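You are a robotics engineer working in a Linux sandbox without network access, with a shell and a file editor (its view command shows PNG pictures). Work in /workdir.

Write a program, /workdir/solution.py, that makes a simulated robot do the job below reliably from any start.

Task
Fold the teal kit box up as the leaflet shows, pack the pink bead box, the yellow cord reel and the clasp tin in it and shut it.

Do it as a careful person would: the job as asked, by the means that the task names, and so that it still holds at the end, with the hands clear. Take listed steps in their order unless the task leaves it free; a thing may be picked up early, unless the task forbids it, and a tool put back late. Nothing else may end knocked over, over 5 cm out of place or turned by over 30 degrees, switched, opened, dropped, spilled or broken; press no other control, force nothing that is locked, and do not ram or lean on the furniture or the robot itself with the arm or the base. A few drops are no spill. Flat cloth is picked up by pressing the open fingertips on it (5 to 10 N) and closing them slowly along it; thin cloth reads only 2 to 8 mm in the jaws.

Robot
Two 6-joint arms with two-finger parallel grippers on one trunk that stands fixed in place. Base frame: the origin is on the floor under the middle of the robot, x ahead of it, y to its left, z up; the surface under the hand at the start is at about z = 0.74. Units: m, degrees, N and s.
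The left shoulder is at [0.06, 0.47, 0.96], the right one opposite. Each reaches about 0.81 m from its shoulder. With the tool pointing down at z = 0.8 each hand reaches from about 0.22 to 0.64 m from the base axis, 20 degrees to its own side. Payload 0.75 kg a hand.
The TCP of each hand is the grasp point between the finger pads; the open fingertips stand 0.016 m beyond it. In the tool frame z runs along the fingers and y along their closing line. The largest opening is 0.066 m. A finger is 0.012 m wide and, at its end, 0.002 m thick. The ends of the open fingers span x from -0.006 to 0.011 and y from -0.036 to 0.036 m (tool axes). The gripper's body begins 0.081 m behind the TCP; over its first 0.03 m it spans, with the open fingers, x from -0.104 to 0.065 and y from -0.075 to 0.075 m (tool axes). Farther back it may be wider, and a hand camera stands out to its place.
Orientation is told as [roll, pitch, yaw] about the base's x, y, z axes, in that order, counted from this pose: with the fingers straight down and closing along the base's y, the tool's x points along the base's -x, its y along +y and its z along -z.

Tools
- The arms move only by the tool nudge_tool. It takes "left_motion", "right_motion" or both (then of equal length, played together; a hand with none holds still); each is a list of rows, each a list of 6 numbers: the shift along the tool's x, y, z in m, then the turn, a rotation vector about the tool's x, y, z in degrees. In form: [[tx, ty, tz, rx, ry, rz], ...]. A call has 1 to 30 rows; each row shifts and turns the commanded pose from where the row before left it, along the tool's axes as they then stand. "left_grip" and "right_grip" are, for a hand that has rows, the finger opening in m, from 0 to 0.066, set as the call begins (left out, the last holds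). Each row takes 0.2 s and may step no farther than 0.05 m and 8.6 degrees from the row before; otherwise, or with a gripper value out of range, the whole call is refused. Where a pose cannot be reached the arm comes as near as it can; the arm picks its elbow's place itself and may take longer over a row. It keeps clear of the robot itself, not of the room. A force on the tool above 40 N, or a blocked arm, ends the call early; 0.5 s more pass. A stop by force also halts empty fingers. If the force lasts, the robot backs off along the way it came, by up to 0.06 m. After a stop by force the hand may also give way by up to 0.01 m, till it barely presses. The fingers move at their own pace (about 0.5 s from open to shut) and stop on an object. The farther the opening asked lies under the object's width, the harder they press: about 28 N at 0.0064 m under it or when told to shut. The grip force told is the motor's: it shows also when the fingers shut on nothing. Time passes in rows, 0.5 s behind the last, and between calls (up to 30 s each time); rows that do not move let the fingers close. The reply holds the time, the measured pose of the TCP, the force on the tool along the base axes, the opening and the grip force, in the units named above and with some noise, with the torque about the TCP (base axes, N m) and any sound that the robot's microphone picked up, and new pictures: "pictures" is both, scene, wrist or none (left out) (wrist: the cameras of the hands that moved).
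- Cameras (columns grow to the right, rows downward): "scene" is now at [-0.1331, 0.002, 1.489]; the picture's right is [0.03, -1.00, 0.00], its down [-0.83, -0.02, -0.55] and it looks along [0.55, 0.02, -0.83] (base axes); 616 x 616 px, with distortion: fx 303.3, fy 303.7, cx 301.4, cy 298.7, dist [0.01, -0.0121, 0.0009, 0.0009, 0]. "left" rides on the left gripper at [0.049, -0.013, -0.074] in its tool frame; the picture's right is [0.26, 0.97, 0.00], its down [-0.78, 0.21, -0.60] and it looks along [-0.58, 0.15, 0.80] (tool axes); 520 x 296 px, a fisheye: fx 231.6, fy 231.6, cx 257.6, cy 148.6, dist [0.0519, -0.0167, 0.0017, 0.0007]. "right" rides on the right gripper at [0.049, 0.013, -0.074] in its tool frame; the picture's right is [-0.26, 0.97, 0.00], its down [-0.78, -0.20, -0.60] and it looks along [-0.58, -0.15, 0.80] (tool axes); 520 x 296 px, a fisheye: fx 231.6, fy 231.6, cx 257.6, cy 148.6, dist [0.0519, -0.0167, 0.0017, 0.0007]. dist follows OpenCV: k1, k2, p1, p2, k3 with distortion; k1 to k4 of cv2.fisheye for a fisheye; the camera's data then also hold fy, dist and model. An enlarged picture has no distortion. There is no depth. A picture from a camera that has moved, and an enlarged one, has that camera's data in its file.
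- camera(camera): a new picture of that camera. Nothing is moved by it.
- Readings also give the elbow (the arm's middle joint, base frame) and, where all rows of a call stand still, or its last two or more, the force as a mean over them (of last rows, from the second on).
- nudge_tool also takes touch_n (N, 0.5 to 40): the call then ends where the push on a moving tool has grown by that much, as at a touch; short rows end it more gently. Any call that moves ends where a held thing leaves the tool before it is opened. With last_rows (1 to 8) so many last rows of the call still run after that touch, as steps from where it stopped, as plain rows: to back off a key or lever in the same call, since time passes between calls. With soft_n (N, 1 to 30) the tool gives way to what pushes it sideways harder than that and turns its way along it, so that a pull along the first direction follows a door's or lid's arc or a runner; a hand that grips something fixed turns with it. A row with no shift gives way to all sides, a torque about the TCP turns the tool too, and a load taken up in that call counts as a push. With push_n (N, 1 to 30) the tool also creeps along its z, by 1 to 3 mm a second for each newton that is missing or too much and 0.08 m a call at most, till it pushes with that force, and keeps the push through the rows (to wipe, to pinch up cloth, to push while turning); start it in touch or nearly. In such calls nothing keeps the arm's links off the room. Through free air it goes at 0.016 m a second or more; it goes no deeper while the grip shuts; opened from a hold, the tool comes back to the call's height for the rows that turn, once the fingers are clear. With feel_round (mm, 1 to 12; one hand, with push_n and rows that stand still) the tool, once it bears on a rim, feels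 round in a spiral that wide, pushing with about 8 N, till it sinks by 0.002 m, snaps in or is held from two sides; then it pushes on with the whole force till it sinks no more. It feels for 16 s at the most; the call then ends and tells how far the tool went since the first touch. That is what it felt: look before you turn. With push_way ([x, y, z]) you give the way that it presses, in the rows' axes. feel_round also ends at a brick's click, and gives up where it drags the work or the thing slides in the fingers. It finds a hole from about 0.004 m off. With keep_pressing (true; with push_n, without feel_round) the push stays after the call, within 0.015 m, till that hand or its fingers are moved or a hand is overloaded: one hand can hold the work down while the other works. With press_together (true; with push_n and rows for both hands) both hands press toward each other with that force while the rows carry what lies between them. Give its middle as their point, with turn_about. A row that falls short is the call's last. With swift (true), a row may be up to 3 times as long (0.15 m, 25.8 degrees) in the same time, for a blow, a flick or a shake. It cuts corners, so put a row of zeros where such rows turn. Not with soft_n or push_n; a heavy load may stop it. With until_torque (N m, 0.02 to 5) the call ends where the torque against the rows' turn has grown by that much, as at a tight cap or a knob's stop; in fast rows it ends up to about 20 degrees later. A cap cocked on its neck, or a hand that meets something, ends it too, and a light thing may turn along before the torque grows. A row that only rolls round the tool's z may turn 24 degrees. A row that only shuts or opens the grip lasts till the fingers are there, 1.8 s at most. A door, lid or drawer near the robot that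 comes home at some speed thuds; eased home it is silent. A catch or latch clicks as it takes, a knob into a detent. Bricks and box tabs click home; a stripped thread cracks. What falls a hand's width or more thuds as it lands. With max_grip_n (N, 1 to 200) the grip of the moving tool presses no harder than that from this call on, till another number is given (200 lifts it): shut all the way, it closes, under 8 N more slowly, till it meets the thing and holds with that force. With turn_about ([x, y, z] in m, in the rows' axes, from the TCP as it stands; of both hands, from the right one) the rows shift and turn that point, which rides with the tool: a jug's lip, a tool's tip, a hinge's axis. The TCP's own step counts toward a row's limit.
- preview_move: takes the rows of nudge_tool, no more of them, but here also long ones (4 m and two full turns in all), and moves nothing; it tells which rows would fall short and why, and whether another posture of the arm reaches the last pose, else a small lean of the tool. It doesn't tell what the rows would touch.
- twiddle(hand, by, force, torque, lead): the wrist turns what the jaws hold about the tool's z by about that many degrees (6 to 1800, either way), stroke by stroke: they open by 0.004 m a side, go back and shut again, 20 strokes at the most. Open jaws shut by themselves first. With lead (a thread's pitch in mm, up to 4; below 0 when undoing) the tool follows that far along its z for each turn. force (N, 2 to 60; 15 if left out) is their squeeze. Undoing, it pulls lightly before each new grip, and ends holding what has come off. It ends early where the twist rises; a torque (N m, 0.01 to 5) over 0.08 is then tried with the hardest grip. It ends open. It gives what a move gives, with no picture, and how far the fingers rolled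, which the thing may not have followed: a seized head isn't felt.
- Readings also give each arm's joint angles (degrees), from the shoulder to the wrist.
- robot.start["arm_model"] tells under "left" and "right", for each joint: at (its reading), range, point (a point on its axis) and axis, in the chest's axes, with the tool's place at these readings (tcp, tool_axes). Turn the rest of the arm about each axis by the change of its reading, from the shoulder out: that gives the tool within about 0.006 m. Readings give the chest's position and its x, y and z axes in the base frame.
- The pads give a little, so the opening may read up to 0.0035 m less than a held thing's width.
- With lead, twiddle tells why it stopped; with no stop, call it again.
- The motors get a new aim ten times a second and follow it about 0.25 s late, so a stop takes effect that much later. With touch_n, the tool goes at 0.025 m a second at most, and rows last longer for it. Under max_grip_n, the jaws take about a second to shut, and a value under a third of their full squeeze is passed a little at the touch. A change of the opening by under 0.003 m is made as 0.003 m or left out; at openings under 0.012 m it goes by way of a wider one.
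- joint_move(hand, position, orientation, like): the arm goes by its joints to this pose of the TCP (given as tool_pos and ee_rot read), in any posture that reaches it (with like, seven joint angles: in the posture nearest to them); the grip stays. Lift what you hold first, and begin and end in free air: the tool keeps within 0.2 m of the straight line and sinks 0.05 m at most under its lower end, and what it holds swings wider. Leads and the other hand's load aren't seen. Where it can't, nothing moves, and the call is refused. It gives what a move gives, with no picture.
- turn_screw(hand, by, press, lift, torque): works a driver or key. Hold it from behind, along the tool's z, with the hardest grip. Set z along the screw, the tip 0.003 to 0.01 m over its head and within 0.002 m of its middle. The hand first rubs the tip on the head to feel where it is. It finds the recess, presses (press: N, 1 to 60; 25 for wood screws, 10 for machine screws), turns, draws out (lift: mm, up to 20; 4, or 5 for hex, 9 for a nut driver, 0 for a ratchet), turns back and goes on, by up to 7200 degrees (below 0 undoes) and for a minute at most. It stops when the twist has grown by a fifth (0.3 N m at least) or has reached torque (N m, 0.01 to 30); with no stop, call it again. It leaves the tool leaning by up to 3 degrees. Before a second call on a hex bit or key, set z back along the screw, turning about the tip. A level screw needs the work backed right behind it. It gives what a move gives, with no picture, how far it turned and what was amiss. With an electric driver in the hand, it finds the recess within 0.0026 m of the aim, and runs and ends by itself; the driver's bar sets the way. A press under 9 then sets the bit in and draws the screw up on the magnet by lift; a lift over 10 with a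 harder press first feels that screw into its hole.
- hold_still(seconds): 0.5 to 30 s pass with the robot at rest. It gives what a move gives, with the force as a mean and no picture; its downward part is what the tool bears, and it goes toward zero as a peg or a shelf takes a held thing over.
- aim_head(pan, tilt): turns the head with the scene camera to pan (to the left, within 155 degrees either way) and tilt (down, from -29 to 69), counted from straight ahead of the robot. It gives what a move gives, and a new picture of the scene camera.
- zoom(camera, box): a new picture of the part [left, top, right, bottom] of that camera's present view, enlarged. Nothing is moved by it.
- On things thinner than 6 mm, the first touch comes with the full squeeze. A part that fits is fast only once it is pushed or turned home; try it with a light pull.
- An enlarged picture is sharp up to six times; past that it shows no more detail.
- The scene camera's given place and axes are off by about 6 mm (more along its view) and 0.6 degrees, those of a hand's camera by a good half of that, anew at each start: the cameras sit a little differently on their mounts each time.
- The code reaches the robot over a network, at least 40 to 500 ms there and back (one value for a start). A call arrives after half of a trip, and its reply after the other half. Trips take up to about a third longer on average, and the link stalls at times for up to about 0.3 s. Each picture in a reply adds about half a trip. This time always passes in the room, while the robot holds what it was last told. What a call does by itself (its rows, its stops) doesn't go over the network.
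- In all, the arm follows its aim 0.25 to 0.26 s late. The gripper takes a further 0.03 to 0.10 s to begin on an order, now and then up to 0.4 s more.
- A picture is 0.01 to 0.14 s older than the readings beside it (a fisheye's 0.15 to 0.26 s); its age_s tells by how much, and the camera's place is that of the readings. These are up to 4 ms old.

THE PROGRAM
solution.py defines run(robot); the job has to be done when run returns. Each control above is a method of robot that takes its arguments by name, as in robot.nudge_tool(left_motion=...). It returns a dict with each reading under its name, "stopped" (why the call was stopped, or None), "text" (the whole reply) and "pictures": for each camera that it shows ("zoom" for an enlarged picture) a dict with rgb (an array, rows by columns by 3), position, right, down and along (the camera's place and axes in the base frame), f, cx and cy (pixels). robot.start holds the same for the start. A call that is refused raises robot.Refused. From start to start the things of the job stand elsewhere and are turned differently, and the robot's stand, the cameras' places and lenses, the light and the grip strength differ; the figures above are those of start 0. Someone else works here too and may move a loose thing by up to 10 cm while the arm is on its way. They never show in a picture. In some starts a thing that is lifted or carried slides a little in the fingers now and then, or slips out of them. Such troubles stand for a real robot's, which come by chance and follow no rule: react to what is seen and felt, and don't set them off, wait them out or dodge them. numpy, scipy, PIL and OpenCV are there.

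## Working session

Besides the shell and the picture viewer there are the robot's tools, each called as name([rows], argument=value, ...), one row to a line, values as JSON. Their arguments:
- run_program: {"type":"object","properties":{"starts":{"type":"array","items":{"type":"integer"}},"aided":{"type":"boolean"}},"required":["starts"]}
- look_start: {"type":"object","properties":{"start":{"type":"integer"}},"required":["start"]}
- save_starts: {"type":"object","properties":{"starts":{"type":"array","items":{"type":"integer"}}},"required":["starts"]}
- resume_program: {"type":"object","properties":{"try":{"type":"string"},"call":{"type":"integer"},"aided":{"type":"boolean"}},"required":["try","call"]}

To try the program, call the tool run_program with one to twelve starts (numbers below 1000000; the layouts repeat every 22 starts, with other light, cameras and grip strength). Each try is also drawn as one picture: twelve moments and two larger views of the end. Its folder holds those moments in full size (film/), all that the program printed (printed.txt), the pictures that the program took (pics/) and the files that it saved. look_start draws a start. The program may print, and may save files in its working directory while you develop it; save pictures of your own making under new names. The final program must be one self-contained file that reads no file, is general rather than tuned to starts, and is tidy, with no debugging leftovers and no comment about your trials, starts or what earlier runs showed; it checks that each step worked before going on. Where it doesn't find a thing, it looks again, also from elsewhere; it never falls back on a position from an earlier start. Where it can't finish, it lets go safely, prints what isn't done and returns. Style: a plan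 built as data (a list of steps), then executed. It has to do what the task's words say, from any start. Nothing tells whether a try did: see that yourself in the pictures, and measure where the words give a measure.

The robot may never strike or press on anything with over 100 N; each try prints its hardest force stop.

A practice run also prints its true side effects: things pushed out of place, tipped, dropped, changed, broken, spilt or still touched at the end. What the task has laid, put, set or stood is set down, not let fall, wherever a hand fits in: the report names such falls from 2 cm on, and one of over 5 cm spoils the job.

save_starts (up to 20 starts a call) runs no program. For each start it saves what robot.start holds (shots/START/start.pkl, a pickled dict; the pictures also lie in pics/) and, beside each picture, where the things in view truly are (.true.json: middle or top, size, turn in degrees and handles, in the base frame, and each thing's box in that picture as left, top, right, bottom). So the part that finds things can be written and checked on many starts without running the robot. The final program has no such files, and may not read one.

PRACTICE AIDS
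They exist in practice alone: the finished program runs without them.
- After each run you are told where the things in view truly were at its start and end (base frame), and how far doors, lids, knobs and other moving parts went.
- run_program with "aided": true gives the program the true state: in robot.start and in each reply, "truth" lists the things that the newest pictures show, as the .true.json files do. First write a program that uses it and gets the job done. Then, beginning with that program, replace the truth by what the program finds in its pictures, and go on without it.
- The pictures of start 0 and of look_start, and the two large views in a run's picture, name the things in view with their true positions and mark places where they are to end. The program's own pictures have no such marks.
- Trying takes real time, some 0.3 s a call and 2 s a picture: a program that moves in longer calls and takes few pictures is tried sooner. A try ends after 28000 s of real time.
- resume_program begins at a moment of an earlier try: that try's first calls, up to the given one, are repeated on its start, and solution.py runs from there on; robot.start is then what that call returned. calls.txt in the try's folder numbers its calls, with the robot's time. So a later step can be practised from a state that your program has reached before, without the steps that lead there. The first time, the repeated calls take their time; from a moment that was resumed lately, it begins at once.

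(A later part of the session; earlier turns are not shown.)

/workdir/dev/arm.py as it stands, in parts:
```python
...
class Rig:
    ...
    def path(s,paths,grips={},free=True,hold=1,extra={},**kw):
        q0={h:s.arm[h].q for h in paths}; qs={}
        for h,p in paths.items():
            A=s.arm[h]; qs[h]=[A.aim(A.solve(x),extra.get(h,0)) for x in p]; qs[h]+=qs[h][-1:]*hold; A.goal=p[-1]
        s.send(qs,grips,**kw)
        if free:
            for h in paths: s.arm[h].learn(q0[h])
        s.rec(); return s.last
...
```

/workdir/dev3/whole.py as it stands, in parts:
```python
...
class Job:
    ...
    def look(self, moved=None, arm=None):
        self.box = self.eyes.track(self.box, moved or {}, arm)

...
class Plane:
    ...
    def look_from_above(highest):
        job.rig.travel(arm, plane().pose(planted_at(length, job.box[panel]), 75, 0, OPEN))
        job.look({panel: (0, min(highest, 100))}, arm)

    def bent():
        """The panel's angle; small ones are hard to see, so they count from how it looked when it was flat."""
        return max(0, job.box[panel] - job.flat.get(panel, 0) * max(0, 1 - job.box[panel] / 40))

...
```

```bash
cd /workdir && cat dev3/p6_fold.py
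```

```text
class Plane:
    """Poses of a hand whose fingers close across a crease.

    Each is told by the inner fingertip's place (out from the crease, up from the table),
    the hand's lean toward the box, and the opening."""

    def __init__(self, job, arm, origin, outward, leans):
        self.job, self.arm, self.origin, self.outward = job, arm, origin, outward
        self.flip = min((1, -1), key=lambda flip: strain(arm, [self.pose(0, 0, lean, 60, flip) for lean in leans]))

    def pose(self, out, up, lean, width=0.0, flip=None):
        flip = flip or self.flip
        axes = tool_axes(self.outward * sin(lean) - UP * cos(lean), -flip * self.outward)
        return tip_pose(self.origin + self.outward * out + UP * up, axes, flip * width / 2)

    def go(self, *points, **options):
        self.job.rig.move(self.arm, [self.pose(*point) for point in points], **options)

    def check(self, point, complaint):
        if self.arm.pose()[0][2] > self.pose(*point)[0][2] + 8:
            raise Trouble(complaint)


def along(*legs):
    """The end of a chain of (length, angle) legs that starts at a crease, out from it and up from the table."""
    return np.array([0, THICK / 2]) + sum(length * np.array([cos(angle), sin(angle)]) for length, angle in legs)


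def on_inner_wall(wall, top, inner, reach, off=1.5):
    return along((WALL, wall), (TOP, wall + top), (reach, wall + top + inner), (off, wall + top + inner - 90))


def on_lid(wall, lid, reach, off=1.5):
    return along((SIDE, wall), (reach, wall + lid), (off, wall + lid - 90))


def on_flap(lid, flap, reach, off):
    return along((SIDE, 90), (LID, 90 - lid), (reach, 90 - lid - flap), (off, 180 - lid - flap))


def planted_at(length, angle):
    """Where the inner fingertip stands so that the outer one just clears a panel's edge."""
    return np.clip(length * cos(angle) + 1.5 * sin(angle) + 5 - OPEN, -length, -4)


def stroke_legs(length, angle, start, lean, peak):
    """The legs of one stroke at a crease: (lean, opening) pairs, how far to squeeze past them, and how hard."""
    planted, depth = planted_at(length, angle), max(0, length * sin(angle) - 3)
    last_depth = min(depth, length + planted * sin(lean) - 2.5)

    def width(now):
        sunk = depth + (last_depth - depth) * now / lean
        rise = -planted * sin(now) + 1.5 * cos(now) + sunk
        return np.sqrt(max(length**2 - rise**2, 0)) - planted * cos(now) - 1.5 * sin(now) - 0.12 * sunk

    if angle < 31:
        leans = np.linspace(start, lean, int((lean - start) / (3.5 if angle < 18 else 4.7)) + 1)[1:]
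        closing = [(start, opening) for opening in np.linspace(OPEN, width(0) - 2, 4)]
        return [(closing + [(now, width(now) - 2) for now in leans], 5 if angle < 18 else 7, 7)]
    legs = [([(now, width(now)) for now in lean * np.linspace(first, last, 5)[1:]], 2, 10)
            for first, last in ((0, 0.4), (0.4, 0.75), (0.75, 1))]
    left = 180 - (peak if angle > 58 else 90 + lean)
    final = (1.5 - 1.5 * cos(left) - planted * sin(left)) / sin(lean + left)
    openings = np.linspace(width(lean), final, int(max(width(lean) - final, 0) / 11) + 2)
    return legs + [([(lean, (wide + narrow) / 2), (lean, narrow)], 1, 30 if angle > 58 else 12)
                   for wide, narrow in zip(openings, openings[1:])]


def stroke(job, plane, length, angle, start, lean, peak, homing):
    """One fingertip holds the card down while the other levers the panel over; the panel springs part way back."""
    arm, planted, push = plane.arm, planted_at(length, angle), 19 if angle < 31 else 17
    job.rig.settle(arm, plane.pose(planted, 10, start, OPEN), grip=OPEN)
    plane.go((planted, THICK, start, OPEN), step=3, rest=0)
    plane.go((planted, THICK, start, OPEN), force=-push * UP, rest=0)
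    if np.linalg.norm(homing) > 6:
        homing = homing * min(1, 20 / np.linalg.norm(homing))
        plane.origin = plane.origin + np.r_[homing, 0]
        job.box = job.box.placed(*(job.box.middle[:2] + homing), job.box.turn)
        plane.go((planted, THICK, start, OPEN), force=-push * UP, step=6, rest=0)
    for points, squeeze, hardest in stroke_legs(length, angle, start, lean, peak):
        down = -UP @ plane.pose(0, 0, points[len(points) // 2][0])[1]
        plane.go(*[(planted, THICK, *point) for point in points], force=-push * UP, rest=0, push_n=push,
                 push_way=down.tolist(), grip=points[-1][1] - squeeze, max_grip_n=hardest)
        if arm.opening > points[-1][1] + 6:
            break
    light, first = push + 13 - max(13, arm.force[2]), min(OPEN, arm.opening + 4)
    for opening in np.linspace(first, OPEN, int((73 - first) / 9) + 1):
        plane.go((planted, THICK, lean, opening), force=-light * UP, grip=opening, rest=0)
        light -= 0.6 * np.clip(arm.force[2] - 11, -3, 8)
    clear = max(25, length * sin(min(90, angle + 30)) + 15)
    plane.go((planted, 12, lean, OPEN), (planted, clear, lean, OPEN), grip=OPEN, rest=0)


def crease(job, panel, role, place, length, enough, peak=160, first_lean=23):
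    """Bends a panel, stroke by stroke, till it rests at `enough` degrees or more."""
    arm, outward = getattr(job, role), PANELS[panel][2]
    tilts = itertools.cycle((-3, -3.6, -2.4, -4.3, -1.7, -5))
    job.park(*(other for other in job.arms if other is not arm))
    job.look({panel: (0, 100)} if panel in job.flat else None)

    def plane():
        return Plane(job, arm, job.box.at(*place, 0), job.box.way(*outward), (0, 20, 45))

    def look_from_above(highest):
        job.rig.travel(arm, plane().pose(planted_at(length, job.box[panel]), 75, 0, OPEN))
        job.look({panel: (0, min(highest, 100))}, arm)

    def bent():
        """The panel's angle; small ones are hard to see, so they count from how it looked when it was flat."""
        return max(0, job.box[panel] - job.flat.get(panel, 0) * max(0, 1 - job.box[panel] / 40))

    for count in range(12):
        if bent() >= enough:
            return
        if bent() > enough - 4:
            enough -= 1
        if job.lay(outward[0], 2.5 if count else 1) or not count:
            job.hover(arm, plane().pose(planted_at(length, bent()), 75, 0, OPEN))
            look_from_above(bent() + 12)
            job.flat.setdefault(panel, job.box[panel])
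        angle = bent()
        lean = first_lean if angle < 3.5 else 42 if angle <= 58 else 38
        homing = (job.home(outward[0]) - job.box.state[:3])[:2] * (angle >= 5.5)
        stroke(job, plane(), length, angle, next(tilts) if angle < 5.5 else 0, lean, peak, homing)
        look_from_above(angle + 55)
    raise Trouble(f"the {panel} springs back to {job.box[panel]:.0f} degrees")


def press_side(job, arm, peak):
    """Pushes the far side over with a closed finger, well toward the floor, and lets it come back."""
    box = job.box
    axes = min((tool_axes(-UP, box.way(flip, 0)) for flip in (1, -1)), key=lambda axes: axes[:, 0] @ box.way(0, 1))

    def pose(angle, off=2.0):
        out, up = along((44, angle), (off, angle - 90))
        return tip_pose(box.at(HALF + out, 55, up), axes)

    onward = box.way(-sin(peak), 0, cos(peak))
    job.approach(arm, pose(box["far side"], 18), 0)
    job.rig.move(arm, [pose(angle) for angle in np.linspace(box["far side"], peak, 7)], step=8, rest=0)
    for push in range(3, 28, 3):
        job.rig.move(arm, [pose(peak)], force=push * onward)
        if (pose(peak)[0] - arm.pose()[0]) @ onward < 0.7:
            break
    job.rig.move(arm, [pose(angle, off) for angle, off in ((145, 2), (130, 4), (110, 8), (90, 14), (85, 20))], step=10)
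    job.rise(arm)


def set_far_side(job):
    """Over-bends the far side till it stands upright by itself, so that its ear will lie low under the wall's top."""
    job.look({"far side": (30, 100)})
    job.lay(1, 1.5)
    job.park(job.front_arm)
    job.hold(job.back_arm, -110, 25)
    job.look()
    for peak in (152.5, 155, 158):
        if job.box["far side"] < 87:
            press_side(job, job.front_arm, peak)
            job.box = job.box.folded({"far front ear": -18, "far back ear": -18})
            job.look({"far side": (60, 100)}, job.front_arm)
    job.park(*job.arms)
    job.look({"far back ear": (-45, 0)})
    if job.box["far side"] < 82:
        raise Trouble("the far side does not stay up")


def fold_ear(job, arm, ear):
    """Sweeps an ear round, low down, then squeezes it flat against its side so that it stays in."""
    box, (side, _, (_, end), _) = job.box, PANELS[ear]
    way, slope = PANELS[side][2][0], box[side]
    high = 51 * sin(slope) - 12.5
    root, inset = HALF + (high - 1.5) * cos(slope) / sin(slope), (high - 14) * cos(slope) / sin(slope)

    def flipped(flip, inward, outward, up, width, yaw=0):
        frame = box.axes @ rz(-way * end * yaw)
        axes = tool_axes(frame @ [0, -end * sin(30), -cos(30)], frame @ [-way * flip, 0, 0])
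        return tip_pose(box.at(way * (root - inward), end * (83.2 + outward), up), axes, flip * width / 2)

    best = min((1, -1), key=lambda flip: strain(arm, [flipped(flip, 0, 38, high, 66), flipped(flip, 38, -38, high, 66)]))
    pose = functools.partial(flipped, best)

    def low(angle, behind=0):
        behind += np.interp(angle, [0, 50, 90], [1, 6, 7])
        reach, yaw = np.interp(angle, [0, 90], [47, 38]), np.interp(angle, [30, 90], [0, 20])
        return pose(reach * sin(angle) - behind * cos(angle) + 30 * cos(yaw) + inset,
                    reach * cos(angle) + behind * sin(angle) + 30 * sin(yaw), 14, 30, yaw)

    def upper(angle, behind):
        return pose(38 * sin(angle) - behind * cos(angle), 38 * cos(angle) + behind * sin(angle), high, 54)

    first = min(box[ear], 80)
    job.approach(arm, low(first, 15 + inset), 30)
    job.rig.move(arm, [low(angle) for angle in np.linspace(first, 100, 6)], step=9, rest=0)
    job.rig.move(arm, [pose(50, 11, high - 12, 30, 14), pose(40, 8, high, 30)], step=9, rest=0)
    job.rig.move(arm, [upper(90, 7), upper(90, 7), upper(105, 6), upper(120, 5)], step=8, grip=54, rest=0)
    for width, outward in ((40, -20), (26, -30), (15, -36)):
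        job.rig.move(arm, [pose(width - 1.5, outward, high, width)], grip=width, step=6)
    for width, outward in ((28, -27), (41, -14), (54, 4)):
        job.rig.move(arm, [pose(width - 1.5, outward, high, width)], grip=width, step=8, rest=0)
    job.rig.move(arm, [pose(46, 8, high, 54), pose(46, 8, 100, 54)])


def fold_ears(job, end, role, holder, y, lean):
    arm, ears = getattr(job, role), [f"{side} {end} ear" for side in ENDS.values()]
    for ear in ears:
        job.look({ear: (-45, 100)})
    job.lay(0, 1.5)
    job.park(arm)
    job.hold(getattr(job, holder), y, lean)
    job.look()
    for ear in ears * 2:
        if job.box[ear] < 78:
            fold_ear(job, arm, ear)
            job.box = job.box.folded({ear: 88})
            job.look({PANELS[ear][0]: (30, 93)}, arm)
            job.look({ear: (-24, 100)}, arm)
    job.park(arm, getattr(job, holder))
    if min(job.box[ear] for ear in ears) < 78:
        raise Trouble(f"a {end} ear does not stay in")


def brace(job, arm):
    """Grips the near side and holds it upright, as a stop for the front wall."""
    box = job.box
    axes = max((tool_axes(box.way(0, sin(25), -cos(25)), box.way(way, 0)) for way in (1, -1)),
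               key=lambda axes: axes[:, 0] @ box.way(0, 1))
    slope = box["near side"]
    leaning, upright = (tip_pose(box.at(-x, -42, 36), axes) for x in (HALF + 36 * cos(slope) / sin(slope), HALF - 3))
    job.approach(arm, leaning, 30)
    job.rig.move(arm, [leaning] * 3, grip=0)
    job.rig.move(arm, [leaning], force=-14 * UP, rest=0)
    job.rig.move(arm, [upright], step=4, force=-14 * UP)
    job.look({"near side": (84, 96)})


def front_plane(job):
    return Plane(job, job.front_arm, job.box.at(0, HALF, 0), job.box.way(0, 1), (0, -20, -38))


def lift_front(job):
    """Swings the front wall up from under the inner wall's edge, and lets it spring back half way."""
    plane = front_plane(job)
    up = (12, 8, 14), (22, 13, 24), (36, 16, 28), (50, 19, 31), (64, 21, 33), (77, 23, 35), (89, 25, 37)
    back = (76, 20, 32), (62, 15, 25), (48, 10, 18), (36, 4, 10)
    job.approach(plane.arm, plane.pose(122, 14, -38), 0)
    plane.go((120, 4, -38), step=4)
    plane.go((107, 5, -38), *[(*on_inner_wall(*angles, 43), -38) for angles in up], step=9)
    plane.go(*[(*on_inner_wall(*angles, 43), -38) for angles in back], step=12)
    job.box = job.box.folded({"wall top": 8})
    job.look({"front wall": (0, 60), "inner wall": (9, 24)}, plane.arm)
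    if job.box["front wall"] < 30:
        raise Trouble("the front wall did not come up")


def lock_front(job):
    """Stands the front wall up, rolls the inner wall over the ears and pushes its tabs home."""
    plane, now = front_plane(job), [job.box[name] for name in ("front wall", "wall top", "inner wall")]
    ready = plane.pose(*on_inner_wall(*now, 11, 22), -38, 30)
    if np.linalg.norm(plane.arm.pose()[0] - ready[0]) > 80:
        job.hover(plane.arm, ready)
    job.rig.settle(plane.arm, ready, grip=30)
    standing = [np.maximum(now, angles) for angles in (now, (60, 13, 18), (75, 15, 19), (91, 22, 24))]
    plane.go(*[(*on_inner_wall(*angles, 11), -38, 30) for angles in standing], step=7)
    for top, inner, reach in ((45, 28, 11), (70, 30, 12), (88, 34, 14)):
        angles = np.maximum(now, (91, top, inner))
        push = 8 * (UP * cos(angles.sum()) - plane.outward * sin(angles.sum()))
        plane.go((*on_inner_wall(*angles, reach), -38, 30), step=3, force=push)
    for top, inner, reach, lean, outer in ((80, 48, 24, -22, 8), (84, 52, 34, -6, 4), (88, 54, 42, 10, 5)):
        out, up = on_inner_wall(90, top, inner, reach)
        width = (outer - out) / cos(lean)
        plane.go((out, up, lean, width), grip=width, step=4, turn=4)
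    for width in (30, 23, 17, 11):
        plane.go((4 - width * cos(10), 18 - width * sin(10), 10, width), grip=width, step=3)
    plane.go(*[(-7, 16, 10, 11)] * 3, grip=0)
    plane.go(*[(-9, 16, -3, 11)] * 3, grip=0, turn=3)
    plane.go(*[(-9, 12, -3, 11)] * 3, force=-20 * UP, grip=0, max_grip_n=10)
    plane.go(*[(-14, 16, 0, 21)] * 2, grip=21)
    plane.go((-36, 14, 0, OPEN), (-36, 100, 0, OPEN), grip=OPEN)


def roll_front(job):
    if job.box["inner wall"] < 80:
        job.lay(0, 1.5)
        job.park(job.front_arm)
        brace(job, job.back_arm)
        if job.box["front wall"] < 30:
            lift_front(job)
        lock_front(job)
        job.rig.move(job.back_arm, [job.back_arm.pose(job.back_arm.goal)] * 3, grip=25, force=-8 * UP)
        job.park(*job.arms)
    upright = {f"{end} {part}": 90 for end in ENDS.values() for part in ("side", "front ear")}
    job.box = job.box.folded({**upright, "wall top": 90, "inner wall": 90})
    job.look({"front wall": (39, 93)})
    if job.box["front wall"] < 82:
        job.box = job.box.folded({"wall top": 52, "inner wall": 40})
        job.look({"far side": (75, 90), "near side": (75, 90)})
        job.look({"front wall": (30, 75), "inner wall": (9, 70)})
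        raise Trouble("the inner wall's tabs did not take")
    job.box = job.box.folded({"front wall": 90})


def lid_plane(job):
    return Plane(job, job.back_arm, job.box.at(0, -HALF, 0), job.box.way(0, -1), (0, -20, -48))


def lift_by_wing(job):
    """Lifts the lid by its near wing till the back wall's crease leaves room for a finger under it."""
    arm, box = job.back_arm, job.box
    origin, outward = box.at(-82 - 26 * cos(box["near wing"]), -HALF, 0), box.way(0, -1)

    def flipped(flip, angle, up=0):
        out, high = on_lid(0.9 * angle, 0.1 * angle, 64, -26)
        lean = 0.4 * angle - 10
        axes = tool_axes(outward * sin(lean) - UP * cos(lean), box.way(flip, 0))
        return tip_pose(origin + outward * out + UP * (high + up), axes)

    pose = functools.partial(flipped, min((1, -1), key=lambda flip: strain(arm, [flipped(flip, 0), flipped(flip, 50)])))
    job.approach(arm, pose(0), 26)
    job.rig.move(arm, [pose(0)] * 4, grip=0, max_grip_n=10)
    job.rig.move(arm, [pose(angle) for angle in (5, 10, 25, 30, 47, 52)], step=8)
    job.rig.move(arm, [pose(angle) for angle in (40, 30, 22)], step=10)
    job.rig.move(arm, [pose(22)] * 3, grip=26)
    job.rig.move(arm, [pose(22, 50)])
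    job.look({"back wall": (0, 24)}, arm)


def sweep_reach(angle):
    return np.interp(angle, [20, 70, 102], [151, 146, 122])


def stand_lid_up(job, plane, width):
    """Goes under the lid with a finger and swings it up till the back wall stands."""
    wall, lid = job.box["back wall"], job.box["lid"]
    job.approach(plane.arm, plane.pose(*on_lid(wall, lid, 188, 22), -48, width), width)
    plane.go((*on_lid(wall, lid, 152, 22), -48, width))
    bent = max(lid, 0) + 8
    plane.go(*[(*on_lid(angle, bent, sweep_reach(angle + bent)), -48, width) for angle in np.linspace(wall - 3, 92, 9)],
             step=15)


def raise_back(job):
    job.look({"back wall": (0, 45)})
    if job.box["back wall"] > 22:
        return
    job.lay(0, 2)
    job.park(job.back_arm)
    job.hold(job.front_arm, 10, 25)
    job.look()
    if job.box["back wall"] < 8:
        lift_by_wing(job)
    if job.box["back wall"] < 8:
        raise Trouble("the lid does not stay off the table")
    plane = lid_plane(job)
    stand_lid_up(job, plane, 0)
    plane.go(*[(*on_lid(angle, 0, sweep_reach(angle)), -48) for angle in (85, 75, 65, 55, 45, 35, 22)])
    plane.go((*on_lid(22, 0, 190), -48))
    job.box = job.box.folded({"back wall": 33})
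    job.park(*job.arms)
    job.look({"back wall": (0, 45)})
    if job.box["back wall"] <= 22:
        raise Trouble("the back wall did not come up")


def find_lid(job):
    """Looks for the box with its lid shut, sprung back or never brought over; returns how far the lid is from level."""
    loose = min(job.box["flap"], 72)
    job.find_box(16, [{"back wall": wall, "lid": lid, "flap": flap}
                      for wall, lid, flap in ((88, 92, 86), (80, 75, 86), (49, 40, loose), (30, 0, loose))])
    job.look({panel: (job.box[panel] - 15, min(job.box[panel] + 15, 92)) for panel in ("back wall", "lid")})
    return 180 - job.box["back wall"] - job.box["lid"]


def fork(angle):
    """One fingertip on the lid and the other behind the back wall."""
    out, up = on_lid(90, angle, 50)
    return out, up, -np.degrees(np.arccos((1 - out) / 62)), 62


def flap_plane(job):
    return Plane(job, job.front_arm, job.box.at(0, -HALF, 0), job.box.way(0, 1), (0, -20, -45))


def bring_lid_over(job):
    """With the box held by its front wall, swings the lid over till its wings are inside."""
    job.press(job.front_arm, front_plane(job).pose(-7, 55, -45), 16, 0)
    job.look()
    holder, back = front_plane(job), lid_plane(job)
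    stand_lid_up(job, back, 62)
    back.go(*[(*on_lid(90, angle, 36 / sin(angle)), -48, 62) for angle in (20, 26, 34, 46)], step=8)
    for angle in (52, 57, 60):
        job.rig.settle(back.arm, back.pose(*fork(angle)), step=6)
    holder.go((4, 66, -45), (48, 70, -45), step=12)
    job.box = job.box.folded({"back wall": 90, "lid": 60})
    job.look({"lid": (45, 72)})
    if job.box["lid"] < 52:
        raise Trouble("the lid does not come over")
    return back


def tuck_flap(job, back):
    """One hand lowers the lid and backs its hinge while the other steers the flap in behind the front wall."""
    front, lid, flap = flap_plane(job), job.box["lid"], job.box["flap"]
    lag = np.clip(60 - lid, -4, 4)
    front.go((*on_flap(lid, flap, 25, 20), -45))
    front.go(*[(*on_flap(lid, angle, 25, 3), -45) for angle in np.linspace(flap, 112, 4)], step=5, force=-3 * front.outward)
    for angle in np.linspace(lid, 79, 7)[1:]:
        back.go(fork(angle + lag), force=-3 * UP - 3 * back.outward)
        front.go((*on_flap(angle, 114, 25, 3), -45), step=5, force=-4 * front.outward - UP)
    job.rig.settle(back.arm, back.pose(*fork(83 + lag)), force=-5 * UP)
    front.go((186, 72, -45), (188, 114, -45), (148, 114, -45), (148, 92, -45), step=12)
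    for height in (80, 66):
        front.go((148, height, -45), step=4, force=-2 * UP)
        front.check((148, height, -45), "the lid catches on a wall")
    out, up, lean, width = fork(79)
    back.go((out + 25, up + 26, lean, width), step=8)


def shut(job):
    if find_lid(job) > 35:
        tuck_flap(job, bring_lid_over(job))
    else:
        job.approach(job.front_arm, flap_plane(job).pose(148, 125, -45), 0)
    front = flap_plane(job)
    for height in (66, 58, 53):
        front.go((148, height, -45), step=4, force=-3 * UP)
    front.check((148, 51, -45), "the lid does not go down")
    front.go((148, 75, -45), (225, 120, -45), step=12)
    job.park(job.back_arm, job.front_arm)
    job.rig.take(job.rig.robot.hold_still(seconds=3))
    job.box = job.box.folded({"back wall": 88, "lid": 93, "flap": 86})
    view = job.find_box(0)
    if min(shown(job.box, view, f"{end} side") for end in ENDS.values()) < 0.75:
        raise Trouble("the lid does not stay down between the sides")
```

```bash
cd /workdir && cat dev3/p7_pack.py dev3/p8_plan.py dev3/dbg.py; cat dev/s
```

```text
# Places on the box's floor (ahead, to the left) and the fingers' closing direction there; the first takes the bead box.
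SPOTS = [((-27, 27), 45), ((36, -22), 45), ((-28, -45), -31)]
# Rectangles about the box at home that the card and the hands sweep: its offset, half width, back and front.
WORK_AREAS = [(ASIDE[0], 160, -370, 220), (ASIDE[1], 160, -370, 220), (ASIDE[1], 55, -465, 345)]
RING = np.array([[cos(angle), sin(angle), 0] for angle in range(0, 360, 20)])
LIFTS = np.arange(14.0, 200, 8)


def obstacles(job, name):
    """Points on the box's raised edges and round the tops of the other things to pack."""
    points = [np.linspace(a, b, 12) for outline in job.box.outlines() for a, b in zip(outline, np.roll(outline, 1, 0))]
    for other, (place, turn) in job.items.items():
        if other != name:
            length, width, height = ITEMS[other]
            rim = np.clip(RING * (1.3 if length > width else 1), -1, 1) * [length / 2, width / 2, 0]
            points.append(place + height * UP + rim @ rz(turn).T)
    points = np.vstack(points)
    return points[points[:, 2] > TABLE + 6]


def clearance(points, pose, opening=OPEN):
    """How far the nearest of these points lies outside the hand."""
    x, y, z = np.moveaxis((points - pose[0]) @ pose[1], -1, 0)
    back, beside = TIP_Z - z, abs(y) - opening / 2
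    fingers = np.max([abs(x - TIP_X) - 5 - back / 3, -beside, beside - 2 - back / 3, -back], 0)
    body = np.max([x - 65, -105 - x, abs(y) - 78, 88 - back], 0)
    return np.minimum(fingers, body).min(-1, initial=99)


def grasp_pose(place, closing, lean, back=0):
    """The tool's pose that holds a thing standing at `place`, leaning about its closing direction."""
    axes = rz(closing - 90) @ ry(lean) @ DOWN_POSE
    return tip_pose(place + 11 * UP + (7 - back) * axes[:, 2], axes)


def route(name, points, corners, closing, lean, goal_closing):
    """The tool's poses that carry a thing along these corners, nowhere higher than the points demand."""
    length, width, _ = ITEMS[name]
    twist = (goal_closing - closing + 180) % 360 - 180
    spots = [spot for a, b in zip(corners, corners[1:])
             for spot in np.linspace(a, b, int(np.linalg.norm(b - a) / 25 + 2))[:-1]] + corners[-1:]
    poses, lifts = [], []
    for spot, part in zip(spots, np.linspace(0, 1, len(spots))):
        poses.append(grasp_pose(spot, closing + part * twist, lean))
        under = points[np.linalg.norm((points - spot)[:, :2], axis=1) < 0.6 * length + 14, 2].max(initial=0)
        free = (clearance(points - LIFTS[:, None, None] * UP, poses[-1], width) > 10) & (spot[2] + LIFTS > under + 14)
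        lifts.append(LIFTS[~free].max(initial=6) + 8)
    way = [(spot + lift * UP, axes) for (spot, axes), lift in zip(poses, ndimage.maximum_filter1d(lifts, 3))]
    return poses[:1] + way + poses[-1:]


def carrying(job, name, arm, closing, lean, goal, goal_closing):
    """The cost and the poses of the best way to the goal: straight, round the leaflet, or round the raised lid."""
    place, points, best = job.items[name][0], obstacles(job, name), (np.inf, None)
    detours = [[], [np.array([goal[0], place[1], TABLE])]]
    if job.box["back wall"] > 15 and job.box.local(place)[1] < -150:
        detours.append([job.box.at(130, y, 0) for y in (-335, -110) if y > job.box.local(place)[1]])
    for detour in detours:
        poses = route(name, points, [place, *detour, goal], closing, lean, goal_closing)
        cost = max(0, strain(arm, poses) - 100) + sum(1 + (pose[0][2] - poses[0][0][2]) ** 2 / 1200 for pose in poses)
        if cost < best[0] and min(job.room(pose) for pose in poses) > 12:
            best = cost, poses
    return best


def best_way(job, name, goals):
    """The arm, closing direction, lean and goal that suit best. A goal is (place, closing directions or None, cost)."""
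    (place, turn), points, (length, width, _) = job.items[name], obstacles(job, name), ITEMS[name]
    closings = np.arange(0, 360, 20) if length == width else turn + np.array([90, 270])
    options = []
    for arm, closing, lean in itertools.product(job.arms, closings, (0, 10, -10, 20, -20, 28, -28, 36, -36)):
        poses = [grasp_pose(place, closing, lean, back) for back in (0, 35, 70)]
        effort = strain(arm, poses) + 6 * abs(lean) + 4 * max(0, 45 - job.room(poses[0]))
        if effort == np.inf or job.room(poses[0]) < 12:
            continue
        effort += 40 * max(0, 12 - min(clearance(points, pose) for pose in poses))
        for goal, goal_closings, cost in goals:
            for goal_closing in goal_closings or [closing]:
                finish = grasp_pose(goal, goal_closing, lean)
                cost_there = max(0, strain(arm, [finish]) - 100) + 40 * max(0, 5 - clearance(points, finish, width + 8))
                options.append((effort + cost + cost_there, (arm, closing, lean, goal, goal_closing)))
    feasible = []
    for cost, way in sorted((option for option in options if option[0] < np.inf), key=lambda option: option[0])[:80]:
        total = cost + carrying(job, name, *way)[0]
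        feasible += [(total, way)] * int(total < np.inf)
        if len(feasible) == 12:
            break
    if not feasible:
        raise Trouble(f"no arm can take the {name} where it has to go")
    return min(feasible, key=lambda option: option[0])[1]


def move_item(job, name, goals):
    """Looks at a thing from close by till it is sure of its place, then carries it to the best of the goals."""
    length, width, _ = ITEMS[name]
    for _ in range(4):
        arm, closing, lean, goal, goal_closing = best_way(job, name, goals)
        place, turn = job.items[name]
        job.park(*(other for other in job.arms if other is not arm))
        job.approach(arm, grasp_pose(place, closing, lean, 65), OPEN)
        if job.notice(job.eyes.wrist(arm), name):
            job.find_items(name)
            continue
        twist = (job.items[name][1] - turn + 90) % 180 - 90 if length > width else 0
        if np.linalg.norm(job.items[name][0] - place) < 15 and abs(twist) < 15:
            break
    else:
        raise Trouble(f"the {name} does not stay where it is seen")
    _, poses = carrying(job, name, arm, closing + twist, lean, goal, goal_closing)
    if not poses:
        raise Trouble(f"the {name} lies just out of reach")
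    start, *way, finish = poses
    job.rig.settle(arm, grasp_pose(job.items[name][0], closing + twist, lean, 28))
    job.rig.move(arm, [start], step=6)
    if arm.pose()[0][2] > start[0][2] + 6:
        raise Trouble(f"a finger landed on the {name}")
    job.rig.move(arm, [start], rest=5, grip=0, max_grip_n=16)
    job.laden = arm
    for poses, step in ((way, 15), ([(finish[0] + 12 * UP, finish[1])], 12), ([finish], 4)):
        if not width - 9 < arm.opening < width + 9:
            raise Trouble(f"the {name} is not in the fingers")
        job.rig.move(arm, poses, step=step, turn=5, laden=True)
    job.laden = None
    job.rig.move(arm, [finish], rest=3, grip=arm.opening + 10)
    job.rig.move(arm, way[-1:], step=10, rest=0)
    job.find_items(name)


def in_the_way(job, places, radius):
    """At which places a thing of this radius would meet the blank on its way home, or the hands at work there."""
    rims = (places[:, None] + radius * RING).reshape(-1, 3)
    met = np.zeros(len(rims), bool)
    for place in np.linspace(job.box.state[:3], job.home(1), 6)[1:]:
        met |= Box.blank.panel_at(job.box.placed(*place).local(rims)) >= 0
    for end, (aside, half, back, front) in itertools.product(ENDS, WORK_AREAS):
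        x, y, _ = job.box.placed(*job.home(end, aside)).local(rims).T
        met |= (abs(x) < half) & (y > back) & (y < front)
    return met.reshape(len(places), -1).any(1)


def free_places(job, name):
    """Clear places on the table, out of the way and within easy reach, nearest to the thing first."""
    job.park(*job.arms)
    ground = job.eyes.table().from_above(0)
    free = cv2.morphologyEx(np.uint8(ground["table"]), cv2.MORPH_CLOSE, np.ones((5, 5)))
    room = CELL * ndimage.distance_transform_edt(free | ground["teal"])[::8, ::8]
    places = GROUND[::8, ::8][room > 54] + TABLE * UP
    reach = np.min([np.linalg.norm((places - arm.shoulder)[:, :2], axis=1) for arm in job.arms], 0)
    places = places[~in_the_way(job, places, 0.6 * ITEMS[name][0] + 14) & (reach > 280) & (reach < 570) & (places[:, 0] > 290)]
    return sorted(places, key=lambda place: np.linalg.norm(place - job.items[name][0]))


def clear(job):
    """Sets the things to pack aside where they lie in the way of the folding."""
    job.find_items(*ITEMS)
    for name in ITEMS:
        radius = 0.6 * ITEMS[name][0]
        if in_the_way(job, job.items[name][0][None], radius)[0]:
            move_item(job, name, [(place, None, 5 * rank) for rank, place in enumerate(free_places(job, name)[:40:4])])
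            if in_the_way(job, job.items[name][0][None], radius)[0]:
                raise Trouble(f"the {name} still lies in the way")


def is_packed(job, name):
    return (abs(job.box.local(job.items[name][0])[:2]) < 72).all()


def pack(job, name):
    job.find_items(name)
    if is_packed(job, name):
        return
    job.look()
    goals, square = [], (job.box.turn + 90) % 180 - 90
    for index, (offset, closing) in enumerate(SPOTS[:1] if name == "pink bead box" else SPOTS):
        place = job.box.at(0, -2, THICK) + rz(square) @ [*offset, 0]
        gap = min(np.linalg.norm(place - job.items[other][0]) for other in ITEMS if other != name)
        goals.append((place, [square + closing, square + closing + 180],
                      30 * max(0, 55 - gap) + 100 * (index != list(ITEMS).index(name))))
    move_item(job, name, goals)
    if not is_packed(job, name):
        raise Trouble(f"the {name} is not in the box")
# What each step achieves, the function that does and checks it, and that function's arguments.
PLAN = [
    ("find and measure the blank", calibrate, ()),
    ("clear the work area", clear, ()),
    ("loosen the inner wall", crease, ("inner wall", "front_arm", (0, 139.5), INNER, 13, 160, 30)),
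    ("fold the far side up", crease, ("far side", "front_arm", (HALF, 50), SIDE, 58)),
    ("fold the near side up", crease, ("near side", "front_arm", (-HALF, 50), SIDE, 76)),
    ("set the far side upright", set_far_side, ()),
    ("fold the front ears in", fold_ears, ("front", "front_arm", "back_arm", -110, 25)),
    ("fold the back ears in", fold_ears, ("back", "back_arm", "front_arm", 120, 15)),
    ("check that the work area is clear", clear, ()),
    ("fold the front wall up and lock the inner wall", roll_front, ()),
    ("fold the far wing up", crease, ("far wing", "back_arm", (82, -236), WING, 87.5, 161.5)),
    ("fold the near wing up", crease, ("near wing", "back_arm", (-82, -236), WING, 87.5, 161.5)),
    ("fold the flap up", crease, ("flap", "back_arm", (0, -303), FLAP, 65, 135)),
    ("fold the back wall up", raise_back, ()),
    *((f"pack the {name}", pack, (name,)) for name in ITEMS),
    ("shut the lid", shut, ()),
]
ATTEMPTS = 4


def carry_out(job, title, step, arguments):
    """Does one step, starting afresh from a new look at the box when it goes wrong; tells whether it worked."""
    for attempt in range(ATTEMPTS):
        try:
            if attempt and step is not calibrate:
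                job.find_box()
            step(job, *arguments)
            print("done:", title)
            return True
        except Trouble as trouble:
            print(f"trouble ({title}): {trouble}")
            job.let_go()
    return False


def run(robot):
    job = Job(robot)
    for index, step in enumerate(PLAN):
        if not carry_out(job, *step):
            print("not done:", "; ".join(title for title, _, _ in PLAN[index:]))
            return
"""dev wrapper: logs truth against estimates, saves the job's state before every step so that a resumed try goes on from there"""
import sys,pickle,glob,time,io,traceback,importlib; sys.path.insert(0,'/workdir/dev3')
import whole as W
from whole import *
np.set_printoptions(precision=1,suppress=True,linewidth=200)
def log(*a):
    with open('log.txt','a') as f: print(*a,file=f)
W.print=lambda *a:log('##',*a)
SKIP=('t:','left_','right_','chest','head','left joints','right joints','stops so far','hardest')
S={'truth':None,'job':None}
PIV={'':(0,0),' right side':(-86.6,0),' left side':(86.6,0),' front wall':(0,86.6),' back wall':(0,-86.6)}
def short(n): return ''.join(w[0] for w in n.split()) if ' ' in n else n
def truth_box(T):
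    T={t['name'][12:]:t for t in T if t['name'].startswith('teal kit box')}; k=[n for n in PIV if n in T]
    if len(k)<2: return None,{}
    X=np.array([PIV[n] for n in k]); Y=np.array([T[n].get('pivot',T[n]['centre'])[:2] for n in k])*1000
    x=X-X.mean(0); y=Y-Y.mean(0); yaw=atan((x[:,0]*y[:,1]-x[:,1]*y[:,0]).sum(),(x*y).sum()); c=Y.mean(0)-rz(yaw)[:2,:2]@X.mean(0)
    far,near=('left','right') if cos(yaw)>0 else ('right','left')
    return np.r_[c,yaw],{n.strip().replace(far,'far').replace(near,'near').replace('lid wing','wing').replace('lid flap','flap'):t['now'] for n,t in T.items() if 'now' in t}
class Spy:
    def __init__(s,robot): s.r=robot; s.start=robot.start; s.Refused=robot.Refused; s.t=robot.start['t']; s.last=robot.start
    def __getattr__(s,name):
        f=getattr(s.r,name)
        def g(**k):
            r=f(**k)
            if 't' in r: s.t=r['t']; s.last=r
            if r.get('truth'):
                if name=='zoom' or not S['truth']: S['truth']=r['truth']
                else: S['truth']=list({t['name']:t for t in S['truth']+r['truth']}.values())
            if S.get('forces') and name=='nudge_tool': log('  #%d'%s.r._n,*[f"{h[0]} {1000*np.array(r[h+'_tool_pos'])} F{np.round(r[h+'_wrist_force'])}" for h in('left','right')])
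            if name in('nudge_tool','joint_move'):
                for l in r['text'].split('\n'):
                    if l.strip() not in('','taken') and not l.startswith(SKIP) and 'so far' not in l and not l.startswith('picture'): log('    > #%d'%s.r._n,l[:130])
            return r
        return g
def report(tag,box,moved=()):
    rb=S['robot']; o=f"{tag} #{rb.r._n} {box.state[:3]}"; place,A=truth_box(S['truth'] or [])
    if place is not None: d=box.state[:3]-place; d[2]=(d[2]+180)%360-180; o+=f" err {d}"
    for n in NAMES[1:]:
        if n in moved or abs(box[n]-A.get(n,box[n]))>4: o+=f" {short(n)}={box[n]:.0f}"+(f"({A[n]:.0f})" if n in A else '')
    log(o)
def hook(owner,name,after):
    f=getattr(owner,name)
    def g(*a,**k):
        r=f(*a,**k); after(r,*a,**k); return r
    setattr(owner,name,g)
_align=W.align
def align2(*a,**k):
    r=_align(*a,**k); S['fits']=r[-1]; return r
W.align=align2
_track=W.Eyes.track
def track(e,box,moved,arm=None):
    S['views']=[]; t=time.time()
    try: r=_track(e,box,moved,arm)
    except Trouble: log('   track failed',S['fits']); raise
    finally:
        if S.get('keep'): pickle.dump((box.state,moved,[(np.uint8(v.raw),v.pose,v.focal,v.centre,v.fisheye) for v in S['views']],truth_box(S['truth'] or [])),open('tr_%04d.pkl'%S['robot'].r._n,'wb'))
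    report('   look '+'/'.join('%.0f'%(100*f) for f in S['fits']),r,moved); return r
W.Eyes.track=track
hook(W.View,'__init__',lambda r,v,p:(setattr(v,'raw',p['rgb']),S.setdefault('views',[]).append(v)))
hook(W.Eyes,'find_box',lambda r,*a:report('   find',r[0]))
hook(W.Eyes,'calibrate',lambda r,*a:(report('   cal',r[0]),log('   fits',np.sort(r[1])[[0,7,14,-1]]*100,'bounds',S['job'].near,S['job'].foot,S['job'].ends)))
def items(r,job,view,*names):
    T={t['name']:t for t in S['truth'] or []}
    log('   items #%d'%S['robot'].r._n,*[f"{n.split()[-1]} "+('?' if n in r else f"{job.items[n][0][:2]}")+(f" err {job.items[n][0][:2]-1000*np.array(T[n]['centre'][:2])} z{1000*T[n]['centre'][2]-740:.0f}"+(f" {(job.items[n][1]-T[n]['yaw']+90)%180-90:.0f}deg" if 'bead' in n else '') if n in T and n in job.items else '') for n in names])
hook(W.Job,'notice',items)
hook(W,'best_way',lambda r,*a:log('   way',r[0].name,np.r_[r[1:3]],r[3][:2],round(r[4])))
class P(pickle.Pickler):
    def persistent_id(s,o): return 'robot' if isinstance(o,Spy) else None
class U(pickle.Unpickler):
    def persistent_load(s,k): return S['robot']
def save(job,index):
    b=io.BytesIO(); reply=job.rig.reply; job.rig.reply=None; P(b).dump(job); job.rig.reply=reply; rb=S['robot']
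    pickle.dump((rb.t,rb.last['left_tool_pos']+rb.last['right_tool_pos'],index,b.getvalue()),open('job_%04d.pkl'%rb.r._n,'wb'))
def restore(robot):
    p=robot.start['left_tool_pos']+robot.start['right_tool_pos']; best=None
    for f in sorted(glob.glob('/workdir/runs/*/job_*.pkl'))[::-1][:600]:
        t,q,i,b=pickle.load(open(f,'rb'))
        if abs(t-robot.start['t'])<1.1 and np.allclose(p,q,atol=3e-3): log('resumed',f); job=U(io.BytesIO(b)).load(); job.rig.__dict__.setdefault('squeezes',0); job.__dict__.setdefault('flat',{}); [a.__dict__.setdefault('pressing',None) for a in job.arms]; job.rig.take(robot.start); return job,i
    raise SystemExit('no state')
def main(robot,until=99,keep=True,first=None,before=None):
    rb=S['robot']=Spy(robot); S['keep']=keep; t0=time.time()
    try:
        job,i0=restore(robot) if robot.start['t']>0 else (W.Job(rb),0); S['job']=job
        if before: before(job)
        for i,step in list(enumerate(W.PLAN))[i0 if first is None else first:until]:
            job.rig.take(rb.hold_still(seconds=.5)); save(job,i); log(f'=== {i} {step[0]} #{robot._n} t={rb.t:.0f} real={time.time()-t0:.0f}')
            if not W.carry_out(job,*step): log('GAVE UP'); break
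        else: job.rig.take(rb.hold_still(seconds=.5)); save(job,i+1); log(f'=== end #{robot._n} t={rb.t:.0f} real={time.time()-t0:.0f}')
    except Exception as e: log('CRASH',[(f.name,f.lineno) for f in traceback.extract_tb(e.__traceback__)][1:],repr(e)[:200])
def verbose(keys,split=0):
    """log fingers, force and true angles after every Plane.go"""
    f=W.Plane.go
    def go(s,*pts,**k):
        parts=[pts] if not split or len(set(pts))==1 else [pts[i:i+split] for i in range(0,len(pts),split)]
        for p in parts:
            try: f(s,*p,**{**k,'pictures':'wrist'})
            finally:
                a=s.arm; w=a.opening; u=s.outward; g=lambda p:np.array([(p-s.origin)@u,p[2]-TABLE]); R=a.pose()[1]; A=truth_box(S['robot'].last.get('truth',[])+[t for t in S['truth'] if 'now' not in t or t['name'][12:] in PIV])[1]
                A={t['name'][13:]:t['now'] for t in S['robot'].last.get('truth',[]) if 'now' in t}
                log(f"  #{S['robot'].r._n} aim {np.array(p[-1][:2])} f1={g(a.tip(s.flip*w/2))} f2={g(a.tip(-s.flip*w/2))} a={atan(R[:,2]@u,-R[2,2]):.0f} w={w:.0f} F={np.round([a.force@u,a.force[2]])}",' '.join(f'{short(n)}={A[n]:.0f}' for n in keys if n in A),*[g(1000*np.array(t['pivot'])) for t in S['robot'].last.get('truth',[]) if t['name']=='teal kit box '+keys[0]])
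    W.Plane.go=go
def trace(keys,*inside):
    """log tip (box frame), force and true angles after every move made within these functions"""
    f=W.Rig.move
    def move(s,arm,*a,**k):
        if sys._getframe(1).f_code.co_name not in inside: return f(s,arm,*a,**k)
        try: f(s,arm,*a,**{**k,'pictures':'wrist'})
        finally:
            B=S['job'].box; A={t['name'][13:]:t['now'] for t in S['robot'].last.get('truth',[]) if 'now' in t}
            log(f"  #{S['robot'].r._n} tip {B.local(arm.tip())} w={arm.opening:.0f} F={np.round(arm.force@B.axes)}",' '.join(f'{short(n)}={A[n]:.0f}' for n in keys if n in A))
    W.Rig.move=move
hook(W,'shown',lambda r,*a:log('   misfit %.2f'%r))
_slide=W.Rig.slide
def slide(s,paths,push):
    t0={a:a.tip() for a in paths}; _slide(s,paths,push)
    log('   slide',*[f"{a.name} want {(p[-1][0]-p[0][0])[:2]} got {(a.tip()-t0[a])[:2]}" for a,p in paths.items()],'goal',S['job'].box.state[:2]+0)
W.Rig.slide=slide
#!/usr/bin/env python3
# compact summary of run logs: dev/s <runprefix> [-v]
import sys,glob,re
for d in sorted(glob.glob('/workdir/runs/%s*'%sys.argv[1])):
    try: L=open(d+'/log.txt').read().split('\n')
    except OSError: continue
    out=[]; cur=''; worst=0; base=None; end=''
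    for l in L:
        if l.startswith('=== '):
            out.append(cur); m=re.match(r'=== (\S+)',l); cur=' |'+m[1]+':'; end=l[l.index('#'):]
        elif l.startswith('## trouble'): cur+=' !!'+l[l.index('):')+2:][:70]+'!!'
        elif l.startswith(('GAVE','CRASH')): cur+=' '+l[:300]
        elif l.startswith('    >'):
            t=l[6:]; cur+=' '+('clk' if 'click' in t else 'LEFT' if 'left the tool' in t else '<'+t[:70]+'>')
        elif l.startswith('   fits'): cur+=re.sub(r'\.\d*','',l[7:l.index('bounds')]).replace('  ',' ')
        elif l.startswith('   way'): cur+=' w'+l[7]
        elif l.startswith('   misfit'): cur+=' mf'+l[10:]
        elif l.startswith('   track failed'): cur+=' TF'
        elif l.startswith(('   look','   find','   cal')):
            m=re.search(r'err \[([^\]]*)\]',l)
            if m:
                e=[float(v) for v in m[1].split()]
                if l.startswith('   cal'): base=e; cur+=' e%.0f,%.0f'%tuple(e[:2])
                elif base and max(abs(a-b) for a,b in zip(e,base))>3: cur+=' E%.0f,%.0f,%.0f'%tuple(a-b for a,b in zip(e,base))
            if l.startswith('   find') and base: cur+=' F'
            if '/' in l[:16] or '-v' in sys.argv:
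                for n,a,b in re.findall(r'(\w+)=(-?\d+)(?:\((-?\d+)\))?',l):
                    if n in ('wt','iw') and not cur.startswith((' |2:',' |9:')): continue
                    cur+=' '+(b if b and abs(int(a)-int(b))<4 else f'{n}{a}({b})' if b else a+'?')
    print(d.split('/')[-1],end+''.join(out+[cur]))
```

```bash
cd /workdir && python3 - <<'E'
import sys; sys.path.insert(0,'dev'); from sub import sub
sub('p7','''# Places on the box's floor (ahead, to the left) and the fingers' closing direction there; the first takes the bead box.
SPOTS = [((-27, 27), 45), ((36, -22), 45), ((-28, -45), -31)]''','''# Places on the floor, clear of the flap and wings, and the fingers' closing direction there; the first is the bead box's.
SPOTS = [((-32, 12), 90), ((44, 8), 90), ((4, -52), 0)]''')
sub('p7','''    goals, square = [], (job.box.turn + 90) % 180 - 90
''','''    goals = []
''')
sub('p7','''        place = job.box.at(0, -2, THICK) + rz(square) @ [*offset, 0]
''','''        place, heading = job.box.at(*offset, THICK), job.box.turn + closing
''')
sub('p7','''        goals.append((place, [square + closing, square + closing + 180],
                      30 * max(0, 55 - gap) + 100 * (index != list(ITEMS).index(name))))''','''        goals.append((place, [heading, heading + 180], 30 * max(0, 55 - gap) + 100 * (index != list(ITEMS).index(name))))''')
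sub('p6','''    job.look({"far side": (30, 100)})
    job.lay(1, 1.5)''','''    job.look()
    job.lay(1, 1.5)''')
sub('p6','''    job.look({panel: (0, 100)} if panel in job.flat else None)
''','''    job.look()
''')
sub('p6','''            look_from_above(bent() + 12)
''','''            look_from_above(bent() + 55 if panel in job.flat else 12)
''')
E
grep -n "in row" runs/079_*/log.txt | cut -c1-170; head -c 600 runs/079_start1/calls.txt
```

```text
runs/079_start1/log.txt:61:    > #466 stopped in row 3 (right hand): the held thing left the tool; the commanded pose is now the measured one
runs/079_start1/log.txt:84:    > #597 stopped in row 4 (right hand): the held thing left the tool; the commanded pose is now the measured one
runs/079_start1/log.txt:85:    > #600 stopped in row 3 (right hand): the held thing left the tool; the commanded pose is now the measured one
runs/079_start12/log.txt:37:    > #242 stopped in row 1 (left hand): the force on the tool passed its limit at 40 N (the readings are from after the stop); the commanded
runs/079_start12/log.txt:38:## trouble (fold the near side up): stopped in row 1 (left hand): the force on the tool passed its limit at 40 N (the readings are from after 
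runs/079_start12/log.txt:61:    > #395 stopped in row 3 (left hand): the held thing left the tool; the commanded pose is now the measured one
runs/079_start12/log.txt:84:    > #525 stopped in row 3 (left hand): the held thing left the tool; the commanded pose is now the measured one
runs/079_start19/log.txt:52:    > #389 stopped in row 2 (left hand): the held thing left the tool; the commanded pose is now the measured one
runs/079_start19/log.txt:92:    > #618 stopped in row 4 (left hand): the held thing left the tool; the commanded pose is now the measured one
runs/079_start2/log.txt:38:    > #252 stopped in row 1 (left hand): the force on the tool passed its limit at 43 N (the readings are from after the stop); the commanded
runs/079_start2/log.txt:39:## trouble (fold the near side up): stopped in row 1 (left hand): the force on the tool passed its limit at 43 N (the readings are from after t
runs/079_start2/log.txt:103:    > #730 stopped in row 1 (right hand): the force on the tool passed its limit at 40 N (the readings are from after the stop); the commande
runs/079_start2/log.txt:104:## trouble (fold the near wing up): stopped in row 1 (right hand): the force on the tool passed its limit at 40 N (the readings are from after
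runs/079_start4/log.txt:37:    > #273 stopped in row 1 (left hand): the force on the tool passed its limit at 40 N (the readings are from after the stop); the commanded
runs/079_start4/log.txt:38:## trouble (fold the near side up): stopped in row 1 (left hand): the force on the tool passed its limit at 40 N (the readings are from after t
runs/079_start4/log.txt:84:    > #589 stopped in row 3 (left hand): the held thing left the tool; the commanded pose is now the measured one
runs/079_start4/log.txt:106:    > #776 stopped in row 4 (right hand): the held thing left the tool; the commanded pose is now the measured one
runs/079_start4/log.txt:118:    > #892 stopped in row 2 (right hand): the held thing left the tool; the commanded pose is now the measured one
runs/079_start5/log.txt:78:    > #513 stopped in row 2 (left hand): the held thing left the tool; the commanded pose is now the measured one
runs/079_start5/log.txt:79:    > #514 stopped in row 1 (left hand): the held thing left the tool; the commanded pose is now the measured one
runs/079_start5/log.txt:80:    > #515 stopped in row 1 (left hand): the held thing left the tool; the commanded pose is now the measured one
runs/079_start6/log.txt:73:    > #481 stopped in row 4 (left hand): the held thing left the tool; the commanded pose is now the measured one
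runs/079_start6/log.txt:74:    > #486 stopped in row 3 (left hand): the held thing left the tool; the commanded pose is now the measured one
1 1.1 s aim_head
2 2.2 s hold_still
3 3.7 s joint_move
4 5.4 s joint_move
5 5.5 s zoom
6 5.6 s zoom
7 7.4 s zoom
8 10.3 s joint_move
9 10.3 s camera
10 12.4 s joint_move
11 12.4 s camera
12 14.8 s joint_move
13 14.9 s camera
14 16.9 s joint_move
15 17.0 s camera
16 18.8 s joint_move
17 18.8 s camera
18 20.8 s joint_move
19 20.9 s camera
20 23.2 s joint_move
21 23.2 s camera
22 25.0 s joint_move
23 25.1 s camera
24 27.0 s joint_move
25 27.1 s camera
26 29.1 s joint_move
27 29.2 s camera
28 31.0 s joint_move
29 31.0 s camera
30 32.7 s joint_move
31 32.8 s camera
32 35.2 s joint_move
33 35.2 s ca
```

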